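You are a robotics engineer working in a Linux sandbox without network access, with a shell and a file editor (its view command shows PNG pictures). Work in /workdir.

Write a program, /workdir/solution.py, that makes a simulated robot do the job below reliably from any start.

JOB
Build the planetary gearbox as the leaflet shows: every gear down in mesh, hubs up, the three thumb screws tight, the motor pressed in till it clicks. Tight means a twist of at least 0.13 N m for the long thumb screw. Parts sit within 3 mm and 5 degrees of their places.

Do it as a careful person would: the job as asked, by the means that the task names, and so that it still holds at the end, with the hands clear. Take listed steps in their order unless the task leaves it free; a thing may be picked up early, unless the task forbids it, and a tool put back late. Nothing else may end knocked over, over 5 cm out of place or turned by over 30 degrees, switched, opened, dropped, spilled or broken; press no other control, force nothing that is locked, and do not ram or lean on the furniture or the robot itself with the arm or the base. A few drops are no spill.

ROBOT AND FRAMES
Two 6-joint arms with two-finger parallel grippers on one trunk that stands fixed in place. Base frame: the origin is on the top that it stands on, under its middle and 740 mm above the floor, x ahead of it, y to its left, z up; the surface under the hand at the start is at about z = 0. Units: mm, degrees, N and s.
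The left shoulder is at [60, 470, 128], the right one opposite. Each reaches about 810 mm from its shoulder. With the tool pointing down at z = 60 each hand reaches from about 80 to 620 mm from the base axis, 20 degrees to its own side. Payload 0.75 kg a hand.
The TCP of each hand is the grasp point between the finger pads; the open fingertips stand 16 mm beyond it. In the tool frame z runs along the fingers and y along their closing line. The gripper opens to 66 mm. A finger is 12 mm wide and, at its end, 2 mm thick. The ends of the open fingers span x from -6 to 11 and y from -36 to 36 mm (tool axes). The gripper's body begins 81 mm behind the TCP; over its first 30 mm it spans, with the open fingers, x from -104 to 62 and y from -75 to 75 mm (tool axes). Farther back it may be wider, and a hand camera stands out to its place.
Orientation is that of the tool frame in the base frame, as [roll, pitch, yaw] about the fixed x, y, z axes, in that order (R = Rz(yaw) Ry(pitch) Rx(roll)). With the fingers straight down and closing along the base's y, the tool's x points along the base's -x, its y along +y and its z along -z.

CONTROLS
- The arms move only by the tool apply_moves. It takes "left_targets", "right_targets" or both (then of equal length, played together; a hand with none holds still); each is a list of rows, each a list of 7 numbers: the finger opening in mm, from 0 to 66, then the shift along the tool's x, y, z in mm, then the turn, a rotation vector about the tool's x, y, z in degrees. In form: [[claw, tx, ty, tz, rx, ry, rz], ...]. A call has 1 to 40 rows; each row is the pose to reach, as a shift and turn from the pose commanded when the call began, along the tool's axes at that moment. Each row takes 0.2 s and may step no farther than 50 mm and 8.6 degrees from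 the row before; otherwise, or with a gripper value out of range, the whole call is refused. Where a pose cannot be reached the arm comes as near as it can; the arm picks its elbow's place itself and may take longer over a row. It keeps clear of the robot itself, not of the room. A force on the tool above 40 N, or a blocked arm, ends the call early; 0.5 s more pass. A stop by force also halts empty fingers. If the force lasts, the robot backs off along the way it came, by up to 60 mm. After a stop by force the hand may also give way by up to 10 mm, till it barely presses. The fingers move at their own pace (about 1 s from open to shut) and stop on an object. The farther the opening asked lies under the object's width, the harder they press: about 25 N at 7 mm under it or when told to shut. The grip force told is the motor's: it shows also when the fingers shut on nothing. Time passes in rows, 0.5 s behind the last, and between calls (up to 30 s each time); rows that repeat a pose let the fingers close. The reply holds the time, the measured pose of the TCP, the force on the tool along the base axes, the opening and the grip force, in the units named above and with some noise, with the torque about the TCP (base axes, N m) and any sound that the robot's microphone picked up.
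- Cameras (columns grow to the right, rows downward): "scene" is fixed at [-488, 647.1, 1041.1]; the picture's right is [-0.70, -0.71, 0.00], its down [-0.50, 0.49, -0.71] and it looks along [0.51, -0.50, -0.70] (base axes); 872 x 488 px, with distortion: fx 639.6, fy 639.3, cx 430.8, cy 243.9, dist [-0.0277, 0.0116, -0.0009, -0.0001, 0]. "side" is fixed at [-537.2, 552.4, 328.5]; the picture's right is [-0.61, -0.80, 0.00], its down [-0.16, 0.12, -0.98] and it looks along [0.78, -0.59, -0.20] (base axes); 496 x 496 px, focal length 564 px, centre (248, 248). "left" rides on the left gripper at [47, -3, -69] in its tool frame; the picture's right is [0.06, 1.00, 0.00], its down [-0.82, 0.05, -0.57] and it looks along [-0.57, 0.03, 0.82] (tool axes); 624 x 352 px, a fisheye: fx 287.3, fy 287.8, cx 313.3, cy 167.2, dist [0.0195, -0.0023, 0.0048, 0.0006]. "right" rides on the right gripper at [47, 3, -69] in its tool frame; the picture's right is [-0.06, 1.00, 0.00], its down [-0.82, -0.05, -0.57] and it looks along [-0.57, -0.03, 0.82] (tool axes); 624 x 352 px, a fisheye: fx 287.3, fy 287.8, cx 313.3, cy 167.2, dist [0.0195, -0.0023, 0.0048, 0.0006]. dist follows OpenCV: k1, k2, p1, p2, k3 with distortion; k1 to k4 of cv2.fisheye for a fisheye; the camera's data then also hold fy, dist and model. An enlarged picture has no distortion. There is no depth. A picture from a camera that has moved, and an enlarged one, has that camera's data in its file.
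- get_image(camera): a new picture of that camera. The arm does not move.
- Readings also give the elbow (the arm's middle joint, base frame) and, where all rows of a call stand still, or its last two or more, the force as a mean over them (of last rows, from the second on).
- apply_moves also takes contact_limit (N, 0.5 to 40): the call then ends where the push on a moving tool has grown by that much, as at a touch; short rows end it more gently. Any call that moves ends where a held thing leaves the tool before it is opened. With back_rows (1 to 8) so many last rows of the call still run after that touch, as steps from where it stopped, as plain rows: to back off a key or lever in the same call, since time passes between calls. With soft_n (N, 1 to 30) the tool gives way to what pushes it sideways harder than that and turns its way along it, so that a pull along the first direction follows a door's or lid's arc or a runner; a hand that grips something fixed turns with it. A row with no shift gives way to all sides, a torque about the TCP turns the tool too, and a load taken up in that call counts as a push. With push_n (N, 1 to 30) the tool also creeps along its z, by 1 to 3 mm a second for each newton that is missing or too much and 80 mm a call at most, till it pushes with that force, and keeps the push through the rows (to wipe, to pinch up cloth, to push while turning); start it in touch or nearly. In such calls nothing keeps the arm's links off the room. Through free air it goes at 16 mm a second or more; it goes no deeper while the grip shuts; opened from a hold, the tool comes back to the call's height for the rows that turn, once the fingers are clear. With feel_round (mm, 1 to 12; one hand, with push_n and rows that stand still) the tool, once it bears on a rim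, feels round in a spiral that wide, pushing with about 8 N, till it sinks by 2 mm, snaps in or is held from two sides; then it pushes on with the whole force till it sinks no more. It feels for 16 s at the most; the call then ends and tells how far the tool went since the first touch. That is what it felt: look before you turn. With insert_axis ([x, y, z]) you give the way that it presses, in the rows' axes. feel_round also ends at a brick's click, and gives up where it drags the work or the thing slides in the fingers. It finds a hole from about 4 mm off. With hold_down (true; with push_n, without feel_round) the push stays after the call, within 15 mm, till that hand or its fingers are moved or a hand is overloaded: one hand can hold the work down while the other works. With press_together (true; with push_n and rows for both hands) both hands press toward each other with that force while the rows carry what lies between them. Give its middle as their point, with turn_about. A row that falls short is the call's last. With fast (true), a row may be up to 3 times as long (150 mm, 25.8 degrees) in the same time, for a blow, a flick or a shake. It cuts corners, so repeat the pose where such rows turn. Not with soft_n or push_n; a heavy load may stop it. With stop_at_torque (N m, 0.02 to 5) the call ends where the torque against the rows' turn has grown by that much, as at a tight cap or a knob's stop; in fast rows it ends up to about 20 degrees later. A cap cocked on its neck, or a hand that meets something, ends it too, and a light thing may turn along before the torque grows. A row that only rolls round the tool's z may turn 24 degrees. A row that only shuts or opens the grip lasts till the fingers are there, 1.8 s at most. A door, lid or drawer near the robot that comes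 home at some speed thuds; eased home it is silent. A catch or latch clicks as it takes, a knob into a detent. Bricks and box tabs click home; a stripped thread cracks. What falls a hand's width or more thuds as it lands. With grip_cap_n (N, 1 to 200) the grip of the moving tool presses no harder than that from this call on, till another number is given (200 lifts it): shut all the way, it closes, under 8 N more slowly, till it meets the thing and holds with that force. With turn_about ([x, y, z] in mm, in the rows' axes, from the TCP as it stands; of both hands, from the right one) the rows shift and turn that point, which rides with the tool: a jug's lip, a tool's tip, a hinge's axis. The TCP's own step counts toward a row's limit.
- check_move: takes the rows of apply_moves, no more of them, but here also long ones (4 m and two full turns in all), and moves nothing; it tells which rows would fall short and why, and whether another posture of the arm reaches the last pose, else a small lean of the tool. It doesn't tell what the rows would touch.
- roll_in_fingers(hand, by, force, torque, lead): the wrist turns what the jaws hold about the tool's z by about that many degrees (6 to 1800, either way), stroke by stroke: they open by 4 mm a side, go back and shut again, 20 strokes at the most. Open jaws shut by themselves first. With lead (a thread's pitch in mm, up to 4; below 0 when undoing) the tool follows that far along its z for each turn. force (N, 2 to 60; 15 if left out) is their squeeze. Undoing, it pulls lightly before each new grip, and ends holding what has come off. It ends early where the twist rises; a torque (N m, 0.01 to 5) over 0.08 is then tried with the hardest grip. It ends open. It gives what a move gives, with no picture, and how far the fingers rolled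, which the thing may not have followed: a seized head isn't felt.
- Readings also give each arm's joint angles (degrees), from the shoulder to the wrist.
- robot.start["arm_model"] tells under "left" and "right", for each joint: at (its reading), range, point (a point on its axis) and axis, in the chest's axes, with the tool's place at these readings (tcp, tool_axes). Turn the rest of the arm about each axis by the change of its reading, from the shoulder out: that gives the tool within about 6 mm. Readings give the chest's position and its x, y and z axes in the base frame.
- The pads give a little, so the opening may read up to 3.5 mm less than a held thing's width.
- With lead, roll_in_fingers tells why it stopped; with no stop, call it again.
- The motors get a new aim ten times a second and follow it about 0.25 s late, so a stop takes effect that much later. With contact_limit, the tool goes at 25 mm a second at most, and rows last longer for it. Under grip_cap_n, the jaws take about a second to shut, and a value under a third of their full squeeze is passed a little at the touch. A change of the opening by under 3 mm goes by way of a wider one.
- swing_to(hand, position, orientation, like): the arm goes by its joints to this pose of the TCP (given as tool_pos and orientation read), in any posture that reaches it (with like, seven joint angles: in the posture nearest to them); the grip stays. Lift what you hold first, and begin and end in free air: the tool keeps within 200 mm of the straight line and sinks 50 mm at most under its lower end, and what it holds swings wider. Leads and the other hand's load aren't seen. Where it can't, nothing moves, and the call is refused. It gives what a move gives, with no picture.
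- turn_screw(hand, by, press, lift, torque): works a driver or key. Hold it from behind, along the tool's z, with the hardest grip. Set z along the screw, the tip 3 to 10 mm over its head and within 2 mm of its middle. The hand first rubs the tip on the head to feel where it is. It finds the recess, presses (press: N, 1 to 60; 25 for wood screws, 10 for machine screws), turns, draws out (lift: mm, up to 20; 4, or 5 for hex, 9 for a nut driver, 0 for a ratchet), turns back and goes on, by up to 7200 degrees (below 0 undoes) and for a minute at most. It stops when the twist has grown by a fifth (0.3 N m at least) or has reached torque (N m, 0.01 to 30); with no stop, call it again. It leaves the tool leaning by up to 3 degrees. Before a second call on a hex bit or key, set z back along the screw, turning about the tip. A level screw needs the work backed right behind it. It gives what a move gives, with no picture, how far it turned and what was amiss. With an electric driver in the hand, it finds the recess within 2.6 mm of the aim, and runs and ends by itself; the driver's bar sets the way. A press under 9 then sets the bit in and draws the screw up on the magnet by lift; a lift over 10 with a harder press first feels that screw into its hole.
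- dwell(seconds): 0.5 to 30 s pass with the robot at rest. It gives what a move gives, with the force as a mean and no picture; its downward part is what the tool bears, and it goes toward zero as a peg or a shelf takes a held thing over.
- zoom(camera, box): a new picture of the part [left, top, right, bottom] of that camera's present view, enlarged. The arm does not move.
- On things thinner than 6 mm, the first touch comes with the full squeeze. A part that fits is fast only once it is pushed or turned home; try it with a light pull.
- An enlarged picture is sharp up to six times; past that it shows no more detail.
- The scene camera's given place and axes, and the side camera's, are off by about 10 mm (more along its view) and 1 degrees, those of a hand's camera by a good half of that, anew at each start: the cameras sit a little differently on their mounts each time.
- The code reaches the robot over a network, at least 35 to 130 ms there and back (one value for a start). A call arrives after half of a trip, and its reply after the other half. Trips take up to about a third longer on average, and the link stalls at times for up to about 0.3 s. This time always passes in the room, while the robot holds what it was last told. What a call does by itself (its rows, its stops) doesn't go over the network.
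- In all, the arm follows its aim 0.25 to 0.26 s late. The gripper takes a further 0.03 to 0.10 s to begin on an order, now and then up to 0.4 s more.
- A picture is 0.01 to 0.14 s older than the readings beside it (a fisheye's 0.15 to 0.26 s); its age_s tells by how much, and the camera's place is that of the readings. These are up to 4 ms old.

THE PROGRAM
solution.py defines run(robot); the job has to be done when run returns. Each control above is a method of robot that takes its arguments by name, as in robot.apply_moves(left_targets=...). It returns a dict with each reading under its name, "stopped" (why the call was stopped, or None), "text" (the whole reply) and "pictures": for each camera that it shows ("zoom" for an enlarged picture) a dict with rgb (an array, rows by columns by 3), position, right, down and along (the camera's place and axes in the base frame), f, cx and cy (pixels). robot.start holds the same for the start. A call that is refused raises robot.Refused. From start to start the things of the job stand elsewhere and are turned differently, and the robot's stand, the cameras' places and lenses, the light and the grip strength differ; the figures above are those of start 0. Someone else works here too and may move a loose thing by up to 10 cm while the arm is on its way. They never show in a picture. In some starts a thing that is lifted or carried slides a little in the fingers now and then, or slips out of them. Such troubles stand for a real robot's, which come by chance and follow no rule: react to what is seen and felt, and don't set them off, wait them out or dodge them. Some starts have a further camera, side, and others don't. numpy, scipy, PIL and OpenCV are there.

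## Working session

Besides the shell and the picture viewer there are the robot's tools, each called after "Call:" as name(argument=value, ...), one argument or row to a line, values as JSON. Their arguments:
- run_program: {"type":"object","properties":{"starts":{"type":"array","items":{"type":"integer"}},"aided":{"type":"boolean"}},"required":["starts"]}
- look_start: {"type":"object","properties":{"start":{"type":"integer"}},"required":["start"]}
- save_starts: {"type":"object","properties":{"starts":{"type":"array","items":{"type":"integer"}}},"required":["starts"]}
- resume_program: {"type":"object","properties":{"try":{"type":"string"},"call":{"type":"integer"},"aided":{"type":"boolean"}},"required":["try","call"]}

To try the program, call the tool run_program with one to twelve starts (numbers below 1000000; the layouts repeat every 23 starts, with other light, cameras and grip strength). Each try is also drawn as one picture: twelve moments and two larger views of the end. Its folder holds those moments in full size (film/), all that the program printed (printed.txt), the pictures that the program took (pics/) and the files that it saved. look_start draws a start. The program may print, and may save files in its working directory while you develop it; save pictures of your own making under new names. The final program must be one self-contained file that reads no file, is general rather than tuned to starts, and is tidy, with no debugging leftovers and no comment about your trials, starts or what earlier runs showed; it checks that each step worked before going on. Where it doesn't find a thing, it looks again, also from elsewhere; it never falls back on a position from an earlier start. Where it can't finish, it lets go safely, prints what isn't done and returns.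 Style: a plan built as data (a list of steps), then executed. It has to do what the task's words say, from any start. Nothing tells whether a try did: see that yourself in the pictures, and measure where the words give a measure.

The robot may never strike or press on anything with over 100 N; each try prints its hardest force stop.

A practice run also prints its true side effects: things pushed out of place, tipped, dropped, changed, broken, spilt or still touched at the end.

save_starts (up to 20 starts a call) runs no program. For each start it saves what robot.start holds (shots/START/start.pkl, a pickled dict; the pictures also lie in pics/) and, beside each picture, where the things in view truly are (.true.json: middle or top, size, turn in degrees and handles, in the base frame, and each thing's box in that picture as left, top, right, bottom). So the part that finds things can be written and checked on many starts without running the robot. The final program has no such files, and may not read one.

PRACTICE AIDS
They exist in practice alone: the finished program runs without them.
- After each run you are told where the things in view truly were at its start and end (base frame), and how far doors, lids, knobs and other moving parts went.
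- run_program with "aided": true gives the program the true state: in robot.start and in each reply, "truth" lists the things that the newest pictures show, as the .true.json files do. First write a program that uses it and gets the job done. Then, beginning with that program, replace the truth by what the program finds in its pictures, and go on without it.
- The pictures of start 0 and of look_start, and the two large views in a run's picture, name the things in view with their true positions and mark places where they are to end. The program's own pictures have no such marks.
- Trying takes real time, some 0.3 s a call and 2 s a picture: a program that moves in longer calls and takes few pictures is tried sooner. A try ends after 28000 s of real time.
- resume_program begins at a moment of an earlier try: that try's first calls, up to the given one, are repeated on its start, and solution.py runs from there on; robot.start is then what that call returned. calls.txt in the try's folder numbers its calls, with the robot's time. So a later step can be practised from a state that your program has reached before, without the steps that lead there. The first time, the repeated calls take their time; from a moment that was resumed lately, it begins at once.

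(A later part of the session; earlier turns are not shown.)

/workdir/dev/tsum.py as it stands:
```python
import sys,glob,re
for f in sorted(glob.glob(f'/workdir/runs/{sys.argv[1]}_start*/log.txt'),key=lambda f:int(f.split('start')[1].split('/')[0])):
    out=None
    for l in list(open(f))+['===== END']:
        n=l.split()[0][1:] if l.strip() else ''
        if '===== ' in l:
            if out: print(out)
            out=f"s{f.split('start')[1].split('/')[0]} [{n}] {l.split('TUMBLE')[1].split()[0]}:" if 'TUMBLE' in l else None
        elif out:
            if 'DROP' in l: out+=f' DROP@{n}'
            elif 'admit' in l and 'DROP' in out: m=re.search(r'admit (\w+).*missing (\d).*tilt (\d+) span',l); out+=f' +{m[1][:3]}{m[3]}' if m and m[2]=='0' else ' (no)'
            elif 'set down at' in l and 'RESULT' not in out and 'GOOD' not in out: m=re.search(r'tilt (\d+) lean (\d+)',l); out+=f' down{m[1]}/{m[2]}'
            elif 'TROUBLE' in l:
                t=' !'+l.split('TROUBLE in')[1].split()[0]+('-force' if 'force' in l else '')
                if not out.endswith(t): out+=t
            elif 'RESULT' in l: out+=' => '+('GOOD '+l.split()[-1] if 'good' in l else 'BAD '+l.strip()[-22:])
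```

Call:
run_program(
  starts=[100,101,102,103,104,105,106,107,108,109,110,111],
  aided=true,
)

```text
start 100: the program ran to its end; ended at 3328 s after 2108 calls; force stops 0; side effects: none; picture: runs/028_start100/film.png
truly, at the start (base frame, mm): gearbox stand middle [170.0, -5.0, 20.0], turned -95.0 degrees; wide ball bearing middle [75.0, 140.0, 13.0], turned -90.0 degrees; blue planet carrier middle [95.0, 330.0, 33.0], turned -90.0 degrees; green planet carrier middle [95.0, 230.0, 29.0], turned -90.0 degrees; orange ring gear middle [230.0, 308.0, 23.0], turned -90.0 degrees; yellow planet gear middle [123.0, -132.0, 18.0], turned -90.0 degrees; yellow planet gear middle [123.0, -192.0, 18.0], turned -83.0 degrees; yellow planet gear middle [123.0, -252.0, 18.0], turned -76.0 degrees; orange ring gear middle [230.0, 172.0, 23.0], turned -90.0 degrees; yellow planet gear middle [63.0, -132.0, 18.0], turned -90.0 degrees; yellow planet gear middle [63.0, -192.0, 18.0], turned -83.0 degrees; yellow planet gear middle [63.0, -252.0, 18.0], turned -76.0 degrees; red sun gear middle [137.0, 140.0, 24.0], turned -90.0 degrees; grey gearbox lid middle [237.0, -168.0, 32.0], turned -90.0 degrees; long thumb screw middle [195.0, -348.0, 63.0], turned -90.0 degrees; long thumb screw middle [133.0, -348.0, 63.0], turned -90.0 degrees
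truly, at the end (base frame, mm): gearbox stand middle [171.0, -6.0, 20.0], turned -98.0 degrees; wide ball bearing middle [171.0, -6.0, 40.0], turned -83.0 degrees; blue planet carrier middle [171.0, -6.0, 42.0], turned -40.0 degrees; green planet carrier middle [171.0, -6.0, 71.0], turned -50.0 degrees; orange ring gear middle [178.0, -6.0, 70.0], turned -98.0 degrees; yellow planet gear middle [163.0, 16.0, 59.0], turned -93.0 degrees; yellow planet gear middle [194.0, -11.0, 59.0], turned -92.0 degrees; yellow planet gear middle [153.0, -22.0, 84.0], turned -76.0 degrees; orange ring gear middle [178.0, -7.0, 45.0], turned -98.0 degrees; yellow planet gear middle [155.0, -24.0, 59.0], turned -93.0 degrees; yellow planet gear middle [167.0, 17.0, 84.0], turned -73.0 degrees; yellow planet gear middle [193.0, -15.0, 84.0], turned -101.0 degrees; red sun gear middle [171.0, -7.0, 91.0], turned -88.0 degrees; grey gearbox lid middle [181.0, -7.0, 103.0], turned -98.0 degrees; long thumb screw middle [219.0, -13.0, 79.0], turned -70.0 degrees; long thumb screw middle [153.0, 38.0, 79.0], turned -42.0 degrees
Stopped: no motor is to be seen.
Not done: the motor into the lid; the motor pressed home
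cpu 656

start 101: the program ran to its end; ended at 3381 s after 2001 calls; force stops 0; side effects: none; picture: runs/028_start101/film.png
truly, at the start (base frame, mm): gearbox stand middle [136.0, -4.0, 20.0], turned -83.0 degrees; wide ball bearing middle [25.0, 140.0, 13.0], turned -90.0 degrees; blue planet carrier middle [45.0, 330.0, 33.0], turned -90.0 degrees; green planet carrier middle [45.0, 230.0, 29.0], turned -90.0 degrees; orange ring gear middle [180.0, 308.0, 23.0], turned -90.0 degrees; yellow planet gear middle [73.0, -132.0, 18.0], turned -90.0 degrees; yellow planet gear middle [73.0, -192.0, 18.0], turned -83.0 degrees; yellow planet gear middle [73.0, -252.0, 18.0], turned -76.0 degrees; orange ring gear middle [180.0, 172.0, 23.0], turned -90.0 degrees; yellow planet gear middle [13.0, -132.0, 18.0], turned -90.0 degrees; yellow planet gear middle [13.0, -192.0, 18.0], turned -83.0 degrees; yellow planet gear middle [13.0, -252.0, 18.0], turned -76.0 degrees; red sun gear middle [87.0, 140.0, 24.0], turned -90.0 degrees; grey gearbox lid middle [187.0, -168.0, 32.0], turned -90.0 degrees; long thumb screw middle [145.0, -348.0, 63.0], turned -90.0 degrees; long thumb screw middle [83.0, -348.0, 63.0], turned -90.0 degrees
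truly, at the end (base frame, mm): gearbox stand middle [135.0, -3.0, 20.0], turned -81.0 degrees; wide ball bearing middle [135.0, -3.0, 40.0], turned -81.0 degrees; blue planet carrier middle [135.0, -3.0, 42.0], turned -21.0 degrees; green planet carrier middle [135.0, -3.0, 71.0], turned -141.0 degrees; orange ring gear middle [142.0, -2.0, 70.0], turned -81.0 degrees; yellow planet gear middle [158.0, 1.0, 59.0], turned -80.0 degrees; yellow planet gear middle [120.0, 16.0, 84.0], turned -79.0 degrees; orange ring gear middle [142.0, -2.0, 45.0], turned -81.0 degrees; yellow planet gear middle [126.0, -25.0, 59.0], turned -80.0 degrees; yellow planet gear middle [158.0, 1.0, 84.0], turned -82.0 degrees; yellow planet gear middle [126.0, -25.0, 84.0], turned -81.0 degrees; red sun gear middle [135.0, -3.0, 91.0], turned 7.0 degrees; grey gearbox lid middle [145.0, -1.0, 103.0], turned -81.0 degrees; long thumb screw middle [182.0, 4.0, 79.0], turned -41.0 degrees; long thumb screw middle [105.0, 34.0, 79.0], turned -52.0 degrees; long thumb screw middle [118.0, -48.0, 79.0], turned -134.0 degrees
Stopped: no motor is to be seen.
Not done: the motor into the lid; the motor pressed home
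cpu 693

start 102: the program ran to its end; ended at 1512 s after 858 calls; force stops 0; side effects: none; picture: runs/028_start102/film.png
truly, at the start (base frame, mm): gearbox stand middle [181.0, 2.0, 20.0], turned -83.0 degrees; wide ball bearing middle [25.0, 140.0, 13.0], turned -90.0 degrees; blue planet carrier middle [45.0, 330.0, 33.0], turned -90.0 degrees; green planet carrier middle [45.0, 230.0, 29.0], turned -90.0 degrees; orange ring gear middle [180.0, 308.0, 23.0], turned -90.0 degrees; yellow planet gear middle [73.0, -132.0, 18.0], turned -90.0 degrees; yellow planet gear middle [73.0, -192.0, 18.0], turned -83.0 degrees; yellow planet gear middle [73.0, -252.0, 18.0], turned -76.0 degrees; orange ring gear middle [180.0, 172.0, 23.0], turned -90.0 degrees; yellow planet gear middle [13.0, -132.0, 18.0], turned -90.0 degrees; yellow planet gear middle [13.0, -192.0, 18.0], turned -83.0 degrees; yellow planet gear middle [13.0, -252.0, 18.0], turned -76.0 degrees; red sun gear middle [87.0, 140.0, 24.0], turned -90.0 degrees; grey gearbox lid middle [187.0, -168.0, 32.0], turned -90.0 degrees; long thumb screw middle [145.0, -348.0, 63.0], turned -90.0 degrees; long thumb screw middle [83.0, -348.0, 63.0], turned -90.0 degrees
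truly, at the end (base frame, mm): gearbox stand middle [180.0, 3.0, 20.0], turned -81.0 degrees; wide ball bearing middle [179.0, 2.0, 40.0], turned -80.0 degrees; blue planet carrier middle [179.0, 2.0, 42.0], turned -22.0 degrees; green planet carrier middle [179.0, 2.0, 71.0], turned -26.0 degrees; orange ring gear middle [186.0, 4.0, 70.0], turned -81.0 degrees; yellow planet gear middle [165.0, 21.0, 59.0], turned -80.0 degrees; yellow planet gear middle [203.0, 6.0, 59.0], turned -79.0 degrees; yellow planet gear middle [169.0, -19.0, 84.0], turned -71.0 degrees; orange ring gear middle [186.0, 4.0, 45.0], turned -81.0 degrees; yellow planet gear middle [170.0, -20.0, 59.0], turned -78.0 degrees; yellow planet gear middle [166.0, 23.0, 84.0], turned -71.0 degrees; yellow planet gear middle [203.0, 4.0, 84.0], turned -72.0 degrees; red sun gear middle [180.0, 3.0, 91.0], turned -71.0 degrees; grey gearbox lid middle [189.0, 4.0, 103.0], turned -81.0 degrees; long thumb screw middle [227.0, 10.0, 79.0], turned -53.0 degrees; long thumb screw middle [150.0, 40.0, 79.0], turned -119.0 degrees
The gearbox is built.
cpu 225

start 103: the program ran to its end; ended at 1160 s after 711 calls; force stops 0; side effects: none; picture: runs/028_start103/film.png
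truly, at the start (base frame, mm): gearbox stand middle [157.0, 2.0, 20.0], turned -97.0 degrees; wide ball bearing middle [25.0, 140.0, 13.0], turned -90.0 degrees; blue planet carrier middle [45.0, 330.0, 33.0], turned -90.0 degrees; green planet carrier middle [45.0, 230.0, 29.0], turned -90.0 degrees; orange ring gear middle [180.0, 308.0, 23.0], turned -90.0 degrees; yellow planet gear middle [73.0, -132.0, 18.0], turned -90.0 degrees; yellow planet gear middle [73.0, -192.0, 18.0], turned -83.0 degrees; yellow planet gear middle [73.0, -252.0, 18.0], turned -76.0 degrees; orange ring gear middle [180.0, 172.0, 23.0], turned -90.0 degrees; yellow planet gear middle [13.0, -132.0, 18.0], turned -90.0 degrees; yellow planet gear middle [13.0, -192.0, 18.0], turned -83.0 degrees; yellow planet gear middle [13.0, -252.0, 18.0], turned -76.0 degrees; red sun gear middle [87.0, 140.0, 24.0], turned -90.0 degrees; grey gearbox lid middle [187.0, -168.0, 32.0], turned -90.0 degrees; long thumb screw middle [145.0, -348.0, 63.0], turned -90.0 degrees; long thumb screw middle [83.0, -348.0, 63.0], turned -90.0 degrees
truly, at the end (base frame, mm): gearbox stand middle [158.0, 1.0, 20.0], turned -97.0 degrees; wide ball bearing middle [158.0, 1.0, 40.0], turned -84.0 degrees; blue planet carrier middle [158.0, 1.0, 42.0], turned -40.0 degrees; green planet carrier middle [159.0, 1.0, 71.0], turned -47.0 degrees; orange ring gear middle [165.0, 0.0, 70.0], turned -98.0 degrees; yellow planet gear middle [182.0, -3.0, 59.0], turned -92.0 degrees; yellow planet gear middle [143.0, -18.0, 59.0], turned -92.0 degrees; yellow planet gear middle [141.0, -16.0, 84.0], turned -77.0 degrees; orange ring gear middle [165.0, 0.0, 45.0], turned -98.0 degrees; yellow planet gear middle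 [150.0, 23.0, 59.0], turned -92.0 degrees; yellow planet gear middle [153.0, 24.0, 84.0], turned -77.0 degrees; yellow planet gear middle [181.0, -7.0, 84.0], turned -79.0 degrees; red sun gear middle [159.0, 0.0, 91.0], turned -75.0 degrees; grey gearbox lid middle [168.0, -1.0, 104.0], turned -98.0 degrees; long thumb screw middle [206.0, -6.0, 83.0], turned -19.0 degrees; long thumb screw middle [11.0, -193.0, 12.0], turned 91.0 degrees
Stopped: the right elbow would come too near the wall.
Not done: thumb screw 2 through the lid; thumb screw 3 through the lid; thumb screw 1 tight; thumb screw 2 tight; thumb screw 3 tight; the motor into the lid; the motor pressed home
cpu 162

start 104: the program ran to its end; ended at 2071 s after 1199 calls; force stops 0; side effects: none; picture: runs/028_start104/film.png
truly, at the start (base frame, mm): gearbox stand middle [156.0, -8.0, 20.0], turned -94.0 degrees; wide ball bearing middle [75.0, 140.0, 13.0], turned -90.0 degrees; blue planet carrier middle [95.0, 330.0, 33.0], turned -90.0 degrees; green planet carrier middle [95.0, 230.0, 29.0], turned -90.0 degrees; orange ring gear middle [230.0, 308.0, 23.0], turned -90.0 degrees; yellow planet gear middle [123.0, -132.0, 18.0], turned -90.0 degrees; yellow planet gear middle [123.0, -192.0, 18.0], turned -83.0 degrees; yellow planet gear middle [123.0, -252.0, 18.0], turned -76.0 degrees; orange ring gear middle [230.0, 172.0, 23.0], turned -90.0 degrees; yellow planet gear middle [63.0, -132.0, 18.0], turned -90.0 degrees; yellow planet gear middle [63.0, -192.0, 18.0], turned -83.0 degrees; yellow planet gear middle [63.0, -252.0, 18.0], turned -76.0 degrees; red sun gear middle [137.0, 140.0, 24.0], turned -90.0 degrees; grey gearbox lid middle [237.0,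 -168.0, 32.0], turned -90.0 degrees; long thumb screw middle [195.0, -348.0, 63.0], turned -90.0 degrees; long thumb screw middle [133.0, -348.0, 63.0], turned -90.0 degrees
truly, at the end (base frame, mm): gearbox stand middle [156.0, -7.0, 20.0], turned -97.0 degrees; wide ball bearing middle [156.0, -8.0, 40.0], turned -81.0 degrees; blue planet carrier middle [156.0, -7.0, 42.0], turned -38.0 degrees; green planet carrier middle [156.0, -8.0, 71.0], turned -44.0 degrees; orange ring gear middle [163.0, -8.0, 70.0], turned -97.0 degrees; yellow planet gear middle [147.0, 15.0, 59.0], turned -92.0 degrees; yellow planet gear middle [180.0, -11.0, 59.0], turned -94.0 degrees; yellow planet gear middle [140.0, -25.0, 84.0], turned -83.0 degrees; orange ring gear middle [163.0, -8.0, 45.0], turned -97.0 degrees; yellow planet gear middle [141.0, -26.0, 59.0], turned -94.0 degrees; yellow planet gear middle [150.0, 15.0, 84.0], turned -79.0 degrees; yellow planet gear middle [179.0, -14.0, 84.0], turned -81.0 degrees; red sun gear middle [156.0, -8.0, 91.0], turned -97.0 degrees; grey gearbox lid middle [166.0, -9.0, 103.0], turned -97.0 degrees; long thumb screw middle [137.0, 37.0, 79.0], turned -57.0 degrees; long thumb screw middle [204.0, -13.0, 79.0], turned -45.0 degrees
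Stopped: the motor is no longer where it was.
Not done: the motor into the lid; the motor pressed home
cpu 393

start 105: the program ran to its end; ended at 2291 s after 1324 calls; force stops 0; side effects: none; picture: runs/028_start105/film.png
truly, at the start (base frame, mm): gearbox stand middle [163.0, -2.0, 20.0], turned -87.0 degrees; wide ball bearing middle [75.0, 140.0, 13.0], turned -90.0 degrees; blue planet carrier middle [95.0, 330.0, 33.0], turned -90.0 degrees; green planet carrier middle [95.0, 230.0, 29.0], turned -90.0 degrees; orange ring gear middle [230.0, 308.0, 23.0], turned -90.0 degrees; yellow planet gear middle [125.0, -139.0, 18.0], turned -94.0 degrees; yellow planet gear middle [121.0, -199.0, 18.0], turned -87.0 degrees; yellow planet gear middle [117.0, -259.0, 18.0], turned -80.0 degrees; orange ring gear middle [230.0, 172.0, 23.0], turned -90.0 degrees; yellow planet gear middle [65.0, -136.0, 18.0], turned -94.0 degrees; yellow planet gear middle [61.0, -195.0, 18.0], turned -87.0 degrees; yellow planet gear middle [57.0, -255.0, 18.0], turned -80.0 degrees; red sun gear middle [137.0, 140.0, 24.0], turned -90.0 degrees; grey gearbox lid middle [236.0, -183.0, 32.0], turned -94.0 degrees; long thumb screw middle [183.0, -360.0, 63.0], turned -94.0 degrees; long thumb screw middle [121.0, -356.0, 63.0], turned -94.0 degrees
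truly, at the end (base frame, mm): gearbox stand middle [163.0, -1.0, 20.0], turned -86.0 degrees; wide ball bearing middle [163.0, -1.0, 40.0], turned -86.0 degrees; blue planet carrier middle [163.0, -1.0, 42.0], turned -147.0 degrees; green planet carrier middle [163.0, -1.0, 71.0], turned 89.0 degrees; orange ring gear middle [170.0, 0.0, 70.0], turned -86.0 degrees; yellow planet gear middle [186.0, 1.0, 59.0], turned -83.0 degrees; yellow planet gear middle [152.0, -22.0, 59.0], turned -82.0 degrees; yellow planet gear middle [150.0, -21.0, 84.0], turned -75.0 degrees; orange ring gear middle [170.0, 0.0, 45.0], turned -86.0 degrees; yellow planet gear middle [150.0, 19.0, 59.0], turned -83.0 degrees; yellow planet gear middle [151.0, 20.0, 84.0], turned -77.0 degrees; yellow planet gear middle [186.0, -1.0, 84.0], turned -73.0 degrees; red sun gear middle [163.0, 0.0, 91.0], turned -137.0 degrees; grey gearbox lid middle [173.0, 1.0, 103.0], turned -86.0 degrees; long thumb screw middle [136.0, 39.0, 79.0], turned -93.0 degrees; long thumb screw middle [211.0, 3.0, 79.0], turned -30.0 degrees
The gearbox is built.
cpu 350

start 106: the program ran to its end; ended at 1595 s after 849 calls; force stops 1, the hardest at 44 N; side effects: none; picture: runs/028_start106/film.png
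truly, at the start (base frame, mm): gearbox stand middle [152.0, -1.0, 20.0], turned -82.0 degrees; wide ball bearing middle [75.0, 140.0, 13.0], turned -90.0 degrees; blue planet carrier middle [95.0, 330.0, 33.0], turned -90.0 degrees; green planet carrier middle [95.0, 230.0, 29.0], turned -90.0 degrees; orange ring gear middle [230.0, 308.0, 23.0], turned -90.0 degrees; yellow planet gear middle [128.0, -138.0, 18.0], turned -92.0 degrees; yellow planet gear middle [126.0, -198.0, 18.0], turned -85.0 degrees; yellow planet gear middle [124.0, -258.0, 18.0], turned -78.0 degrees; orange ring gear middle [230.0, 172.0, 23.0], turned -90.0 degrees; yellow planet gear middle [68.0, -136.0, 18.0], turned -92.0 degrees; yellow planet gear middle [66.0, -196.0, 18.0], turned -85.0 degrees; yellow planet gear middle [64.0, -256.0, 18.0], turned -78.0 degrees; red sun gear middle [137.0, 140.0, 24.0], turned -90.0 degrees; grey gearbox lid middle [241.0, -178.0, 32.0], turned -92.0 degrees; long thumb screw middle [193.0, -356.0, 63.0], turned -92.0 degrees; long thumb screw middle [131.0, -354.0, 63.0], turned -92.0 degrees
truly, at the end (base frame, mm): gearbox stand middle [152.0, 0.0, 20.0], turned -81.0 degrees; wide ball bearing middle [152.0, 1.0, 40.0], turned -83.0 degrees; blue planet carrier middle [152.0, 1.0, 42.0], turned -26.0 degrees; green planet carrier middle [152.0, 1.0, 71.0], turned -41.0 degrees; orange ring gear middle [159.0, 2.0, 70.0], turned -81.0 degrees; yellow planet gear middle [139.0, 20.0, 59.0], turned -100.0 degrees; yellow planet gear middle [176.0, 2.0, 59.0], turned -72.0 degrees; yellow planet gear middle [136.0, -17.0, 84.0], turned -69.0 degrees; orange ring gear middle [159.0, 2.0, 45.0], turned -81.0 degrees; yellow planet gear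 middle [142.0, -21.0, 59.0], turned -101.0 degrees; yellow planet gear middle [145.0, 23.0, 84.0], turned -69.0 degrees; yellow planet gear middle [176.0, -4.0, 84.0], turned -70.0 degrees; red sun gear middle [152.0, 1.0, 91.0], turned -73.0 degrees; grey gearbox lid middle [162.0, 3.0, 103.0], turned -81.0 degrees; long thumb screw middle [122.0, 38.0, 79.0], turned -55.0 degrees; long thumb screw middle [200.0, 8.0, 79.0], turned -94.0 degrees
The gearbox is built.
cpu 172

start 107: the program ran to its end; ended at 3425 s after 2050 calls; force stops 0; side effects: none; picture: runs/028_start107/film.png
truly, at the start (base frame, mm): gearbox stand middle [134.0, 4.0, 20.0], turned -84.0 degrees; wide ball bearing middle [25.0, 140.0, 13.0], turned -90.0 degrees; blue planet carrier middle [45.0, 330.0, 33.0], turned -90.0 degrees; green planet carrier middle [45.0, 230.0, 29.0], turned -90.0 degrees; orange ring gear middle [180.0, 308.0, 23.0], turned -90.0 degrees; yellow planet gear middle [73.0, -132.0, 18.0], turned -90.0 degrees; yellow planet gear middle [73.0, -192.0, 18.0], turned -83.0 degrees; yellow planet gear middle [73.0, -252.0, 18.0], turned -76.0 degrees; orange ring gear middle [180.0, 172.0, 23.0], turned -90.0 degrees; yellow planet gear middle [13.0, -132.0, 18.0], turned -90.0 degrees; yellow planet gear middle [13.0, -192.0, 18.0], turned -83.0 degrees; yellow planet gear middle [13.0, -252.0, 18.0], turned -76.0 degrees; red sun gear middle [87.0, 140.0, 24.0], turned -90.0 degrees; grey gearbox lid middle [187.0, -168.0, 32.0], turned -90.0 degrees; long thumb screw middle [145.0, -348.0, 63.0], turned -90.0 degrees; long thumb screw middle [83.0, -348.0, 63.0], turned -90.0 degrees
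truly, at the end (base frame, mm): gearbox stand middle [134.0, 6.0, 20.0], turned -84.0 degrees; wide ball bearing middle [134.0, 6.0, 40.0], turned -81.0 degrees; blue planet carrier middle [134.0, 6.0, 42.0], turned -25.0 degrees; green planet carrier middle [134.0, 5.0, 71.0], turned -32.0 degrees; orange ring gear middle [141.0, 7.0, 70.0], turned -84.0 degrees; yellow planet gear middle [120.0, 25.0, 59.0], turned -81.0 degrees; yellow planet gear middle [157.0, 7.0, 59.0], turned -78.0 degrees; yellow planet gear middle [121.0, -15.0, 84.0], turned -67.0 degrees; orange ring gear middle [141.0, 7.0, 45.0], turned -84.0 degrees; yellow planet gear middle [123.0, -16.0, 59.0], turned -108.0 degrees; yellow planet gear middle [122.0, 26.0, 84.0], turned -70.0 degrees; yellow planet gear middle [157.0, 5.0, 84.0], turned -66.0 degrees; red sun gear middle [134.0, 6.0, 91.0], turned -85.0 degrees; grey gearbox lid middle [144.0, 7.0, 103.0], turned -84.0 degrees; long thumb screw middle [182.0, 11.0, 79.0], turned -57.0 degrees; long thumb screw middle [106.0, 45.0, 79.0], turned -75.0 degrees
Stopped: no motor is to be seen.
Not done: the motor into the lid; the motor pressed home
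cpu 688

start 108: the program ran to its end; ended at 2755 s after 1615 calls; force stops 0; side effects: none; picture: runs/028_start108/film.png
truly, at the start (base frame, mm): gearbox stand middle [145.0, 0.0, 20.0], turned -90.0 degrees; wide ball bearing middle [25.0, 140.0, 13.0], turned -90.0 degrees; blue planet carrier middle [45.0, 330.0, 33.0], turned -90.0 degrees; green planet carrier middle [45.0, 230.0, 29.0], turned -90.0 degrees; orange ring gear middle [180.0, 308.0, 23.0], turned -90.0 degrees; yellow planet gear middle [70.0, -136.0, 18.0], turned -88.0 degrees; yellow planet gear middle [72.0, -196.0, 18.0], turned -81.0 degrees; yellow planet gear middle [75.0, -256.0, 18.0], turned -74.0 degrees; orange ring gear middle [180.0, 172.0, 23.0], turned -90.0 degrees; yellow planet gear middle [10.0, -138.0, 18.0], turned -88.0 degrees; yellow planet gear middle [13.0, -198.0, 18.0], turned -81.0 degrees; yellow planet gear middle [15.0, -258.0, 18.0], turned -74.0 degrees; red sun gear middle [87.0, 140.0, 24.0], turned -90.0 degrees; grey gearbox lid middle [185.0, -168.0, 32.0], turned -88.0 degrees; long thumb screw middle [150.0, -349.0, 63.0], turned -88.0 degrees; long thumb screw middle [88.0, -351.0, 63.0], turned -88.0 degrees
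truly, at the end (base frame, mm): gearbox stand middle [145.0, 0.0, 20.0], turned -90.0 degrees; wide ball bearing middle [145.0, 0.0, 40.0], turned -89.0 degrees; blue planet carrier middle [145.0, 0.0, 42.0], turned -31.0 degrees; green planet carrier middle [145.0, 0.0, 71.0], turned -32.0 degrees; orange ring gear middle [152.0, 0.0, 70.0], turned -90.0 degrees; yellow planet gear middle [168.0, 0.0, 59.0], turned -90.0 degrees; yellow planet gear middle [132.0, -20.0, 59.0], turned -89.0 degrees; yellow planet gear middle [132.0, -20.0, 84.0], turned -87.0 degrees; orange ring gear middle [152.0, 0.0, 45.0], turned -90.0 degrees; yellow planet gear middle [133.0, 21.0, 59.0], turned -90.0 degrees; yellow planet gear middle [134.0, 21.0, 84.0], turned -87.0 degrees; yellow planet gear middle [168.0, -1.0, 84.0], turned -87.0 degrees; red sun gear middle [145.0, 0.0, 91.0], turned -97.0 degrees; grey gearbox lid middle [155.0, 0.0, 104.0], turned -90.0 degrees; long thumb screw middle [193.0, 0.0, 83.0], turned -24.0 degrees; long thumb screw middle [121.0, 42.0, 83.0], turned 10.0 degrees
Stopped: no thumb screw is to be seen.
Not done: thumb screw 3 through the lid; thumb screw 1 tight; thumb screw 2 tight; thumb screw 3 tight; the motor into the lid; the motor pressed home
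cpu 448

start 109: the program ran to its end; ended at 2114 s after 1078 calls; force stops 0; side effects: none; picture: runs/028_start109/film.png
truly, at the start (base frame, mm): gearbox stand middle [157.0, 8.0, 20.0], turned -93.0 degrees; wide ball bearing middle [25.0, 140.0, 13.0], turned -90.0 degrees; blue planet carrier middle [45.0, 330.0, 33.0], turned -90.0 degrees; green planet carrier middle [45.0, 230.0, 29.0], turned -90.0 degrees; orange ring gear middle [180.0, 308.0, 23.0], turned -90.0 degrees; yellow planet gear middle [70.0, -143.0, 18.0], turned -87.0 degrees; yellow planet gear middle [73.0, -202.0, 18.0], turned -81.0 degrees; yellow planet gear middle [76.0, -261.0, 18.0], turned -74.0 degrees; orange ring gear middle [180.0, 172.0, 23.0], turned -90.0 degrees; yellow planet gear middle [10.0, -146.0, 18.0], turned -87.0 degrees; yellow planet gear middle [13.0, -206.0, 18.0], turned -80.0 degrees; yellow planet gear middle [16.0, -265.0, 18.0], turned -73.0 degrees; red sun gear middle [87.0, 140.0, 24.0], turned -90.0 degrees; grey gearbox lid middle [187.0, -172.0, 32.0], turned -88.0 degrees; long thumb screw middle [151.0, -350.0, 63.0], turned -88.0 degrees; long thumb screw middle [89.0, -351.0, 63.0], turned -87.0 degrees
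truly, at the end (base frame, mm): gearbox stand middle [157.0, 8.0, 20.0], turned -93.0 degrees; wide ball bearing middle [157.0, 8.0, 40.0], turned -77.0 degrees; blue planet carrier middle [103.0, 219.0, 39.0], turned 47.0 degrees; green planet carrier middle [44.0, 232.0, 29.0], turned -90.0 degrees; orange ring gear middle [180.0, 309.0, 23.0], turned -90.0 degrees; yellow planet gear middle [70.0, -143.0, 18.0], turned -87.0 degrees; yellow planet gear middle [73.0, -202.0, 18.0], turned -81.0 degrees; yellow planet gear middle [76.0, -261.0, 18.0], turned -74.0 degrees; orange ring gear middle [201.0, 194.0, 23.0], turned -92.0 degrees; yellow planet gear middle [10.0, -146.0, 18.0], turned -87.0 degrees; yellow planet gear middle [13.0, -206.0, 18.0], turned -80.0 degrees; yellow planet gear middle [16.0, -265.0, 18.0], turned -73.0 degrees; red sun gear middle [87.0, 141.0, 24.0], turned -90.0 degrees; grey gearbox lid middle [187.0, -172.0, 32.0], turned -88.0 degrees; long thumb screw middle [151.0, -350.0, 63.0], turned -88.0 degrees; long thumb screw middle [89.0, -351.0, 63.0], turned -87.0 degrees
Stopped: no blue carrier is to be seen.
Not done: the blue carrier into the bearing; the lower ring gear onto the stand; planet gear 1 onto the blue carrier; planet gear 2 onto the blue carrier; planet gear 3 onto the blue carrier; the green carrier between the planets; the upper ring gear onto the lower; planet gear 4 onto the green carrier; planet gear 5 onto the green carrier; planet gear 6 onto the green carrier; the sun gear between the planets; the lid onto the ring gears; thumb screw 1 through the lid; thumb screw 2 through the lid; thumb screw 3 through the lid; thumb screw 1 tight; thumb screw 2 tight; thumb screw 3 tight; the motor into the lid; the motor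 pressed home
cpu 489

start 110: the program ran to its end; ended at 2568 s after 1531 calls; force stops 1, the hardest at 40 N; side effects: none; picture: runs/028_start110/film.png
truly, at the start (base frame, mm): gearbox stand middle [136.0, -12.0, 20.0], turned -90.0 degrees; wide ball bearing middle [25.0, 140.0, 13.0], turned -90.0 degrees; blue planet carrier middle [45.0, 330.0, 33.0], turned -90.0 degrees; green planet carrier middle [45.0, 230.0, 29.0], turned -90.0 degrees; orange ring gear middle [180.0, 308.0, 23.0], turned -90.0 degrees; yellow planet gear middle [74.0, -143.0, 18.0], turned -91.0 degrees; yellow planet gear middle [73.0, -203.0, 18.0], turned -84.0 degrees; yellow planet gear middle [73.0, -263.0, 18.0], turned -77.0 degrees; orange ring gear middle [180.0, 172.0, 23.0], turned -90.0 degrees; yellow planet gear middle [14.0, -142.0, 18.0], turned -90.0 degrees; yellow planet gear middle [13.0, -202.0, 18.0], turned -83.0 degrees; yellow planet gear middle [13.0, -262.0, 18.0], turned -76.0 degrees; red sun gear middle [87.0, 140.0, 24.0], turned -90.0 degrees; grey gearbox lid middle [187.0, -179.0, 32.0], turned -91.0 degrees; long thumb screw middle [144.0, -358.0, 63.0], turned -92.0 degrees; long thumb screw middle [81.0, -356.0, 63.0], turned -90.0 degrees
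truly, at the end (base frame, mm): gearbox stand middle [136.0, -12.0, 20.0], turned -90.0 degrees; wide ball bearing middle [136.0, -12.0, 40.0], turned -88.0 degrees; blue planet carrier middle [136.0, -12.0, 42.0], turned -34.0 degrees; green planet carrier middle [136.0, -12.0, 71.0], turned -136.0 degrees; orange ring gear middle [143.0, -13.0, 70.0], turned -90.0 degrees; yellow planet gear middle [125.0, 9.0, 59.0], turned -82.0 degrees; yellow planet gear middle [160.0, -14.0, 59.0], turned -84.0 degrees; yellow planet gear middle [120.0, 6.0, 84.0], turned -115.0 degrees; orange ring gear middle [143.0, -12.0, 45.0], turned -90.0 degrees; yellow planet gear middle [123.0, -32.0, 59.0], turned -84.0 degrees; yellow planet gear middle [159.0, -6.0, 84.0], turned -89.0 degrees; yellow planet gear middle [129.0, -34.0, 84.0], turned -85.0 degrees; red sun gear middle [136.0, -11.0, 91.0], turned -98.0 degrees; grey gearbox lid middle [173.0, 248.0, 32.0], turned 0.0 degrees; long thumb screw middle [143.0, -358.0, 63.0], turned -92.0 degrees; long thumb screw middle [81.0, -356.0, 63.0], turned -90.0 degrees
Stopped: the lid does not go in.
Not done: the lid onto the ring gears; thumb screw 1 through the lid; thumb screw 2 through the lid; thumb screw 3 through the lid; thumb screw 1 tight; thumb screw 2 tight; thumb screw 3 tight; the motor into the lid; the motor pressed home
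cpu 365

start 111: the program ran to its end; ended at 1547 s after 864 calls; force stops 0; side effects: none; picture: runs/028_start111/film.png
truly, at the start (base frame, mm): gearbox stand middle [148.0, -2.0, 20.0], turned -97.0 degrees; wide ball bearing middle [25.0, 140.0, 13.0], turned -90.0 degrees; blue planet carrier middle [45.0, 330.0, 33.0], turned -90.0 degrees; green planet carrier middle [45.0, 230.0, 29.0], turned -90.0 degrees; orange ring gear middle [180.0, 308.0, 23.0], turned -90.0 degrees; yellow planet gear middle [77.0, -141.0, 18.0], turned -93.0 degrees; yellow planet gear middle [74.0, -201.0, 18.0], turned -86.0 degrees; yellow planet gear middle [72.0, -261.0, 18.0], turned -79.0 degrees; orange ring gear middle [180.0, 172.0, 23.0], turned -90.0 degrees; yellow planet gear middle [17.0, -138.0, 18.0], turned -93.0 degrees; yellow planet gear middle [14.0, -198.0, 18.0], turned -86.0 degrees; yellow planet gear middle [12.0, -258.0, 18.0], turned -79.0 degrees; red sun gear middle [87.0, 140.0, 24.0], turned -90.0 degrees; grey gearbox lid middle [189.0, -183.0, 32.0], turned -93.0 degrees; long thumb screw middle [139.0, -360.0, 63.0], turned -93.0 degrees; long thumb screw middle [77.0, -357.0, 63.0], turned -93.0 degrees
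truly, at the end (base frame, mm): gearbox stand middle [151.0, -8.0, 20.0], turned -101.0 degrees; wide ball bearing middle [151.0, -8.0, 40.0], turned -84.0 degrees; blue planet carrier middle [151.0, -8.0, 42.0], turned -44.0 degrees; green planet carrier middle [150.0, -8.0, 71.0], turned -51.0 degrees; orange ring gear middle [158.0, -9.0, 70.0], turned -101.0 degrees; yellow planet gear middle [144.0, 15.0, 59.0], turned -96.0 degrees; yellow planet gear middle [174.0, -14.0, 59.0], turned -94.0 degrees; yellow planet gear middle [132.0, -23.0, 84.0], turned -51.0 degrees; orange ring gear middle [158.0, -9.0, 45.0], turned -101.0 degrees; yellow planet gear middle [134.0, -25.0, 59.0], turned -95.0 degrees; yellow planet gear middle [147.0, 16.0, 84.0], turned -85.0 degrees; yellow planet gear middle [173.0, -17.0, 84.0], turned -81.0 degrees; red sun gear middle [151.0, -8.0, 91.0], turned -78.0 degrees; grey gearbox lid middle [161.0, -10.0, 103.0], turned -101.0 degrees; long thumb screw middle [198.0, -17.0, 79.0], turned -62.0 degrees; long thumb screw middle [135.0, 37.0, 79.0], turned -58.0 degrees
The gearbox is built.
cpu 210
```

```bash
cd /workdir; python3 dev/tsum.py 028 | cut -c1-260
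```

```text
s100 [735] motor: DROP@735 (no) (no) (no) (no) (no) (no) (no) (no) (no) (no) (no) (no) !find (no) (no) (no) (no) (no) (no) (no) (no) (no) (no) (no) (no) !find (no) (no) (no) (no) (no) (no) (no) (no) (no) (no) (no) (no) !find (no) (no) (no) (no) (no) (no) (no) 
s101 [183] planet: DROP@183 +pla0 => GOOD 0
s101 [372] sun: DROP@372 +sun103 down50/40 +sun108 down11/49 +sun0 => GOOD 0
s101 [485] lid: DROP@485 +lid0 => GOOD 0
s101 [719] motor: DROP@719 (no) (no) (no) (no) (no) (no) (no) (no) (no) (no) (no) (no) (no) (no) (no) !find (no) (no) (no) (no) (no) (no) (no) (no) (no) (no) (no) (no) (no) (no) (no) (no) (no) !find (no) (no) (no) (no) (no) (no) (no) (no) (no) (no) (no) (no) (
s102 [452] thumb: DROP@452 +thu87 => GOOD 50
s102 [653] motor: DROP@653 (no) (no) (no) (no) (no) (no) (no) (no) (no) (no) (no) (no) (no) (no) (no) (no) (no) !find (no) (no) (no) (no) (no) +mot90 => GOOD 41
s103 [115] blue: DROP@115 +blu0 => GOOD 1
s103 [429] lid: DROP@429 +lid0 => GOOD 0
s103 [510] thumb: DROP@510 +thu86 down87/24 (no) (no) !travel (no) !travel
s104 [196] planet: DROP@196 +pla0 => GOOD 0
s104 [416] sun: DROP@416 +sun0 => GOOD 0
s104 [686] motor: DROP@686 (no) (no) (no) (no) (no) (no) (no) (no) (no) (no) (no) (no) +mot3 !resight (no) (no) (no) +mot3 !resight (no) (no) (no) (no) (no) +mot3 !resight (no) (no) (no) (no) +mot3 !resight (no) (no) (no) +mot3 !resight (no) (no) (no) (no) (no
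s105 [107] blue: DROP@107 +blu180 down106/44 +blu49 down0/20 +blu0 => GOOD 0
s105 [365] green: DROP@365 (no) (no) (no) +gre72 !travel +gre49 => GOOD 10
s105 [614] sun: DROP@614 +sun0 => GOOD 0
s105 [722] thumb: DROP@722 (no) +thu86 !pick (no) (no) +thu86 !resight (no) +thu86 down84/4 +thu90 => GOOD 50
s105 [1054] motor: DROP@1054 (no) (no) (no) (no) (no) (no) (no) (no) (no) (no) +mot2 !resight (no) (no) (no) (no) +mot89 => GOOD 60
s106 [141] ring: DROP@141 +rin3 => GOOD 0
s106 [229] planet: DROP@229 +pla0 => GOOD 0
s106 [315] green: DROP@315 +gre0 => GOOD 0
s106 [522] lid: DROP@522 +lid7 => GOOD 0
s106 [791] motor: DROP@791 +mot90 => GOOD 60
s107 [157] ring: DROP@157 +rin0 => GOOD 0
s107 [237] planet: DROP@237 +pla0 => GOOD 0
s107 [731] motor: DROP@731 (no) (no) (no) (no) (no) (no) (no) (no) (no) (no) (no) (no) (no) (no) (no) (no) (no) !find (no) (no) (no) (no) (no) (no) (no) (no) (no) (no) (no) (no) (no) (no) (no) (no) (no) (no) !find (no) (no) (no) (no) (no) (no) (no) (no) (no) (
s108 [139] blue: DROP@139 +blu48 => GOOD 29
s108 [451] lid: DROP@451 +lid6 => GOOD 0
s108 [535] thumb: DROP@535 (no) +thu86 down0/50 +thu0 => GOOD 26
s108 [680] thumb: DROP@680 +thu80 !inspect !sink (no) (no) (no) (no) (no) !find (no) (no) !find (no) (no) !find (no) (no) (no) !find (no) (no) !find (no) (no) !find (no) !find
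s109 [122] blue: DROP@122 !find (no) (no) !find (no) (no) !find (no) (no) (no) !find (no) (no) !find (no) !find (no) (no) !find
s111 [146] ring: DROP@146 +rin0 => GOOD 0
s111 [449] sun: DROP@449 +sun0 => GOOD 0
s111 [507] lid: DROP@507 +lid4 => GOOD 4
s111 [767] motor: DROP@767 (no) (no) +mot89 !pick +mot89 => GOOD 50
```

```bash
cd /workdir; f=runs/028_start110/log.txt; grep "=====\|TROUBLE\|recover\|   \* \|sits False\|PLANNED\|set down" $f | grep -v "torque grew\|check_move" | cut -c1-260 | head -60; grep -h "END real" runs/028_start*/log.txt
```

```text
[0 0s] ===== 0 finding the stand and the parts real 0
[65 134s] ===== 1 the bearing into the stand real 315
[78 160s] PLANNED drops [20]
[93 182s] ===== 2 the blue carrier into the bearing real 416
[136 227s] ===== 3 the lower ring gear onto the stand real 521
[165 273s] ===== 4 planet gear 1 onto the blue carrier real 627
[195 324s] ===== 5 planet gear 2 onto the blue carrier real 736
[222 366s] ===== 6 planet gear 3 onto the blue carrier real 829
[252 414s] ===== 7 the green carrier between the planets real 957
[261 433s]    * apply_moves {'stopped': 'stopped in row 7 (left hand): the force on the tool passed its limit at 40 N (the readings are from after the stop); the commanded pose is now the measured one', 'stops so far': '1, the hardest at 40 N', 'stopped in row
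[261 433s]   TROUBLE in arrive : the left arm did not get through: stopped in row 7 (left hand): the force on the tool passed its limit at 40 N (the readings are from after the stop); the commanded pose is now the measured one
[261 433s]   recover False
[264 434s]    * apply_moves {'stops so far': '1, the hardest at 40 N'}
[265 435s]    * apply_moves {'stops so far': '1, the hardest at 40 N'}
[266 436s]    * swing_to {'stops so far': '1, the hardest at 40 N'}
[267 438s]    * apply_moves {'stops so far': '1, the hardest at 40 N'}
[269 441s]    * apply_moves {'stops so far': '1, the hardest at 40 N'}
[271 444s]    * apply_moves {'stops so far': '1, the hardest at 40 N'}
[272 446s]    * apply_moves {'stops so far': '1, the hardest at 40 N'}
[273 448s]    * apply_moves {'stops so far': '1, the hardest at 40 N'}
[274 449s]    * apply_moves {'stops so far': '1, the hardest at 40 N'}
[275 451s]    * apply_moves {'stops so far': '1, the hardest at 40 N'}
[277 457s]    * apply_moves {'stopped': 'stopped in row 23 (left hand): the held thing left the tool; the commanded pose is now the measured one', 'stops so far': '1, the hardest at 40 N', 'stopped in row 23 (left hand)': 'the held thing left the tool; the com
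[277 457s]   TROUBLE in travel : the left arm did not get through: stopped in row 23 (left hand): the held thing left the tool; the commanded pose is now the measured one
[278 458s]    * apply_moves {'stops so far': '1, the hardest at 40 N'}
[279 461s]    * apply_moves {'stops so far': '1, the hardest at 40 N'}
[280 461s]   recover True
[280 461s] ===== 8 the upper ring gear onto the lower real 1054
[283 463s]    * apply_moves {'stops so far': '1, the hardest at 40 N'}
[284 464s]    * swing_to {'stops so far': '1, the hardest at 40 N'}
[285 471s]    * apply_moves {'stops so far': '1, the hardest at 40 N'}
[287 474s]    * apply_moves {'stops so far': '1, the hardest at 40 N'}
[289 476s]    * apply_moves {'stops so far': '1, the hardest at 40 N'}
[290 478s]    * apply_moves {'stops so far': '1, the hardest at 40 N'}
[291 480s]    * apply_moves {'stops so far': '1, the hardest at 40 N'}
[292 482s]    * apply_moves {'stops so far': '1, the hardest at 40 N'}
[293 484s]    * apply_moves {'stops so far': '1, the hardest at 40 N'}
[294 485s]    * apply_moves {'stops so far': '1, the hardest at 40 N'}
[296 493s]    * apply_moves {'stops so far': '1, the hardest at 40 N'}
[299 496s]    * apply_moves {'stops so far': '1, the hardest at 40 N'}
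[300 498s]    * apply_moves {'stops so far': '1, the hardest at 40 N'}
[301 500s]    * apply_moves {'stops so far': '1, the hardest at 40 N'}
[302 502s]    * apply_moves {'stops so far': '1, the hardest at 40 N'}
[305 503s]    * apply_moves {'stops so far': '1, the hardest at 40 N'}
[306 506s]    * apply_moves {'stops so far': '1, the hardest at 40 N'}
[308 506s] ===== 9 planet gear 4 onto the green carrier real 1172
[309 512s]    * apply_moves {'stops so far': '1, the hardest at 40 N'}
[312 518s]    * apply_moves {'stops so far': '1, the hardest at 40 N'}
[314 520s]    * apply_moves {'stops so far': '1, the hardest at 40 N'}
[315 523s]    * apply_moves {'stops so far': '1, the hardest at 40 N'}
[317 526s]    * apply_moves {'stops so far': '1, the hardest at 40 N'}
[318 528s]    * apply_moves {'stops so far': '1, the hardest at 40 N'}
[319 530s]    * apply_moves {'stops so far': '1, the hardest at 40 N'}
[320 532s]    * apply_moves {'stops so far': '1, the hardest at 40 N'}
[321 533s]    * apply_moves {'stops so far': '1, the hardest at 40 N'}
[322 535s]    * apply_moves {'stops so far': '1, the hardest at 40 N'}
[324 541s]    * apply_moves {'stops so far': '1, the hardest at 40 N'}
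[327 544s]    * apply_moves {'stops so far': '1, the hardest at 40 N'}
[328 546s]    * apply_moves {'stops so far': '1, the hardest at 40 N'}
[329 548s]    * apply_moves {'stops so far': '1, the hardest at 40 N'}
[2108 3328s] END real 6966
[2001 3381s] END real 6764
[858 1512s] END real 3760
[711 1160s] END real 2570
[1199 2071s] END real 4714
[1324 2291s] END real 5275
[849 1595s] END real 4004
[2050 3425s] END real 7190
[1615 2755s] END real 5219
[1078 2114s] END real 3798
[1531 2568s] END real 6250
[864 1547s] END real 4091
```

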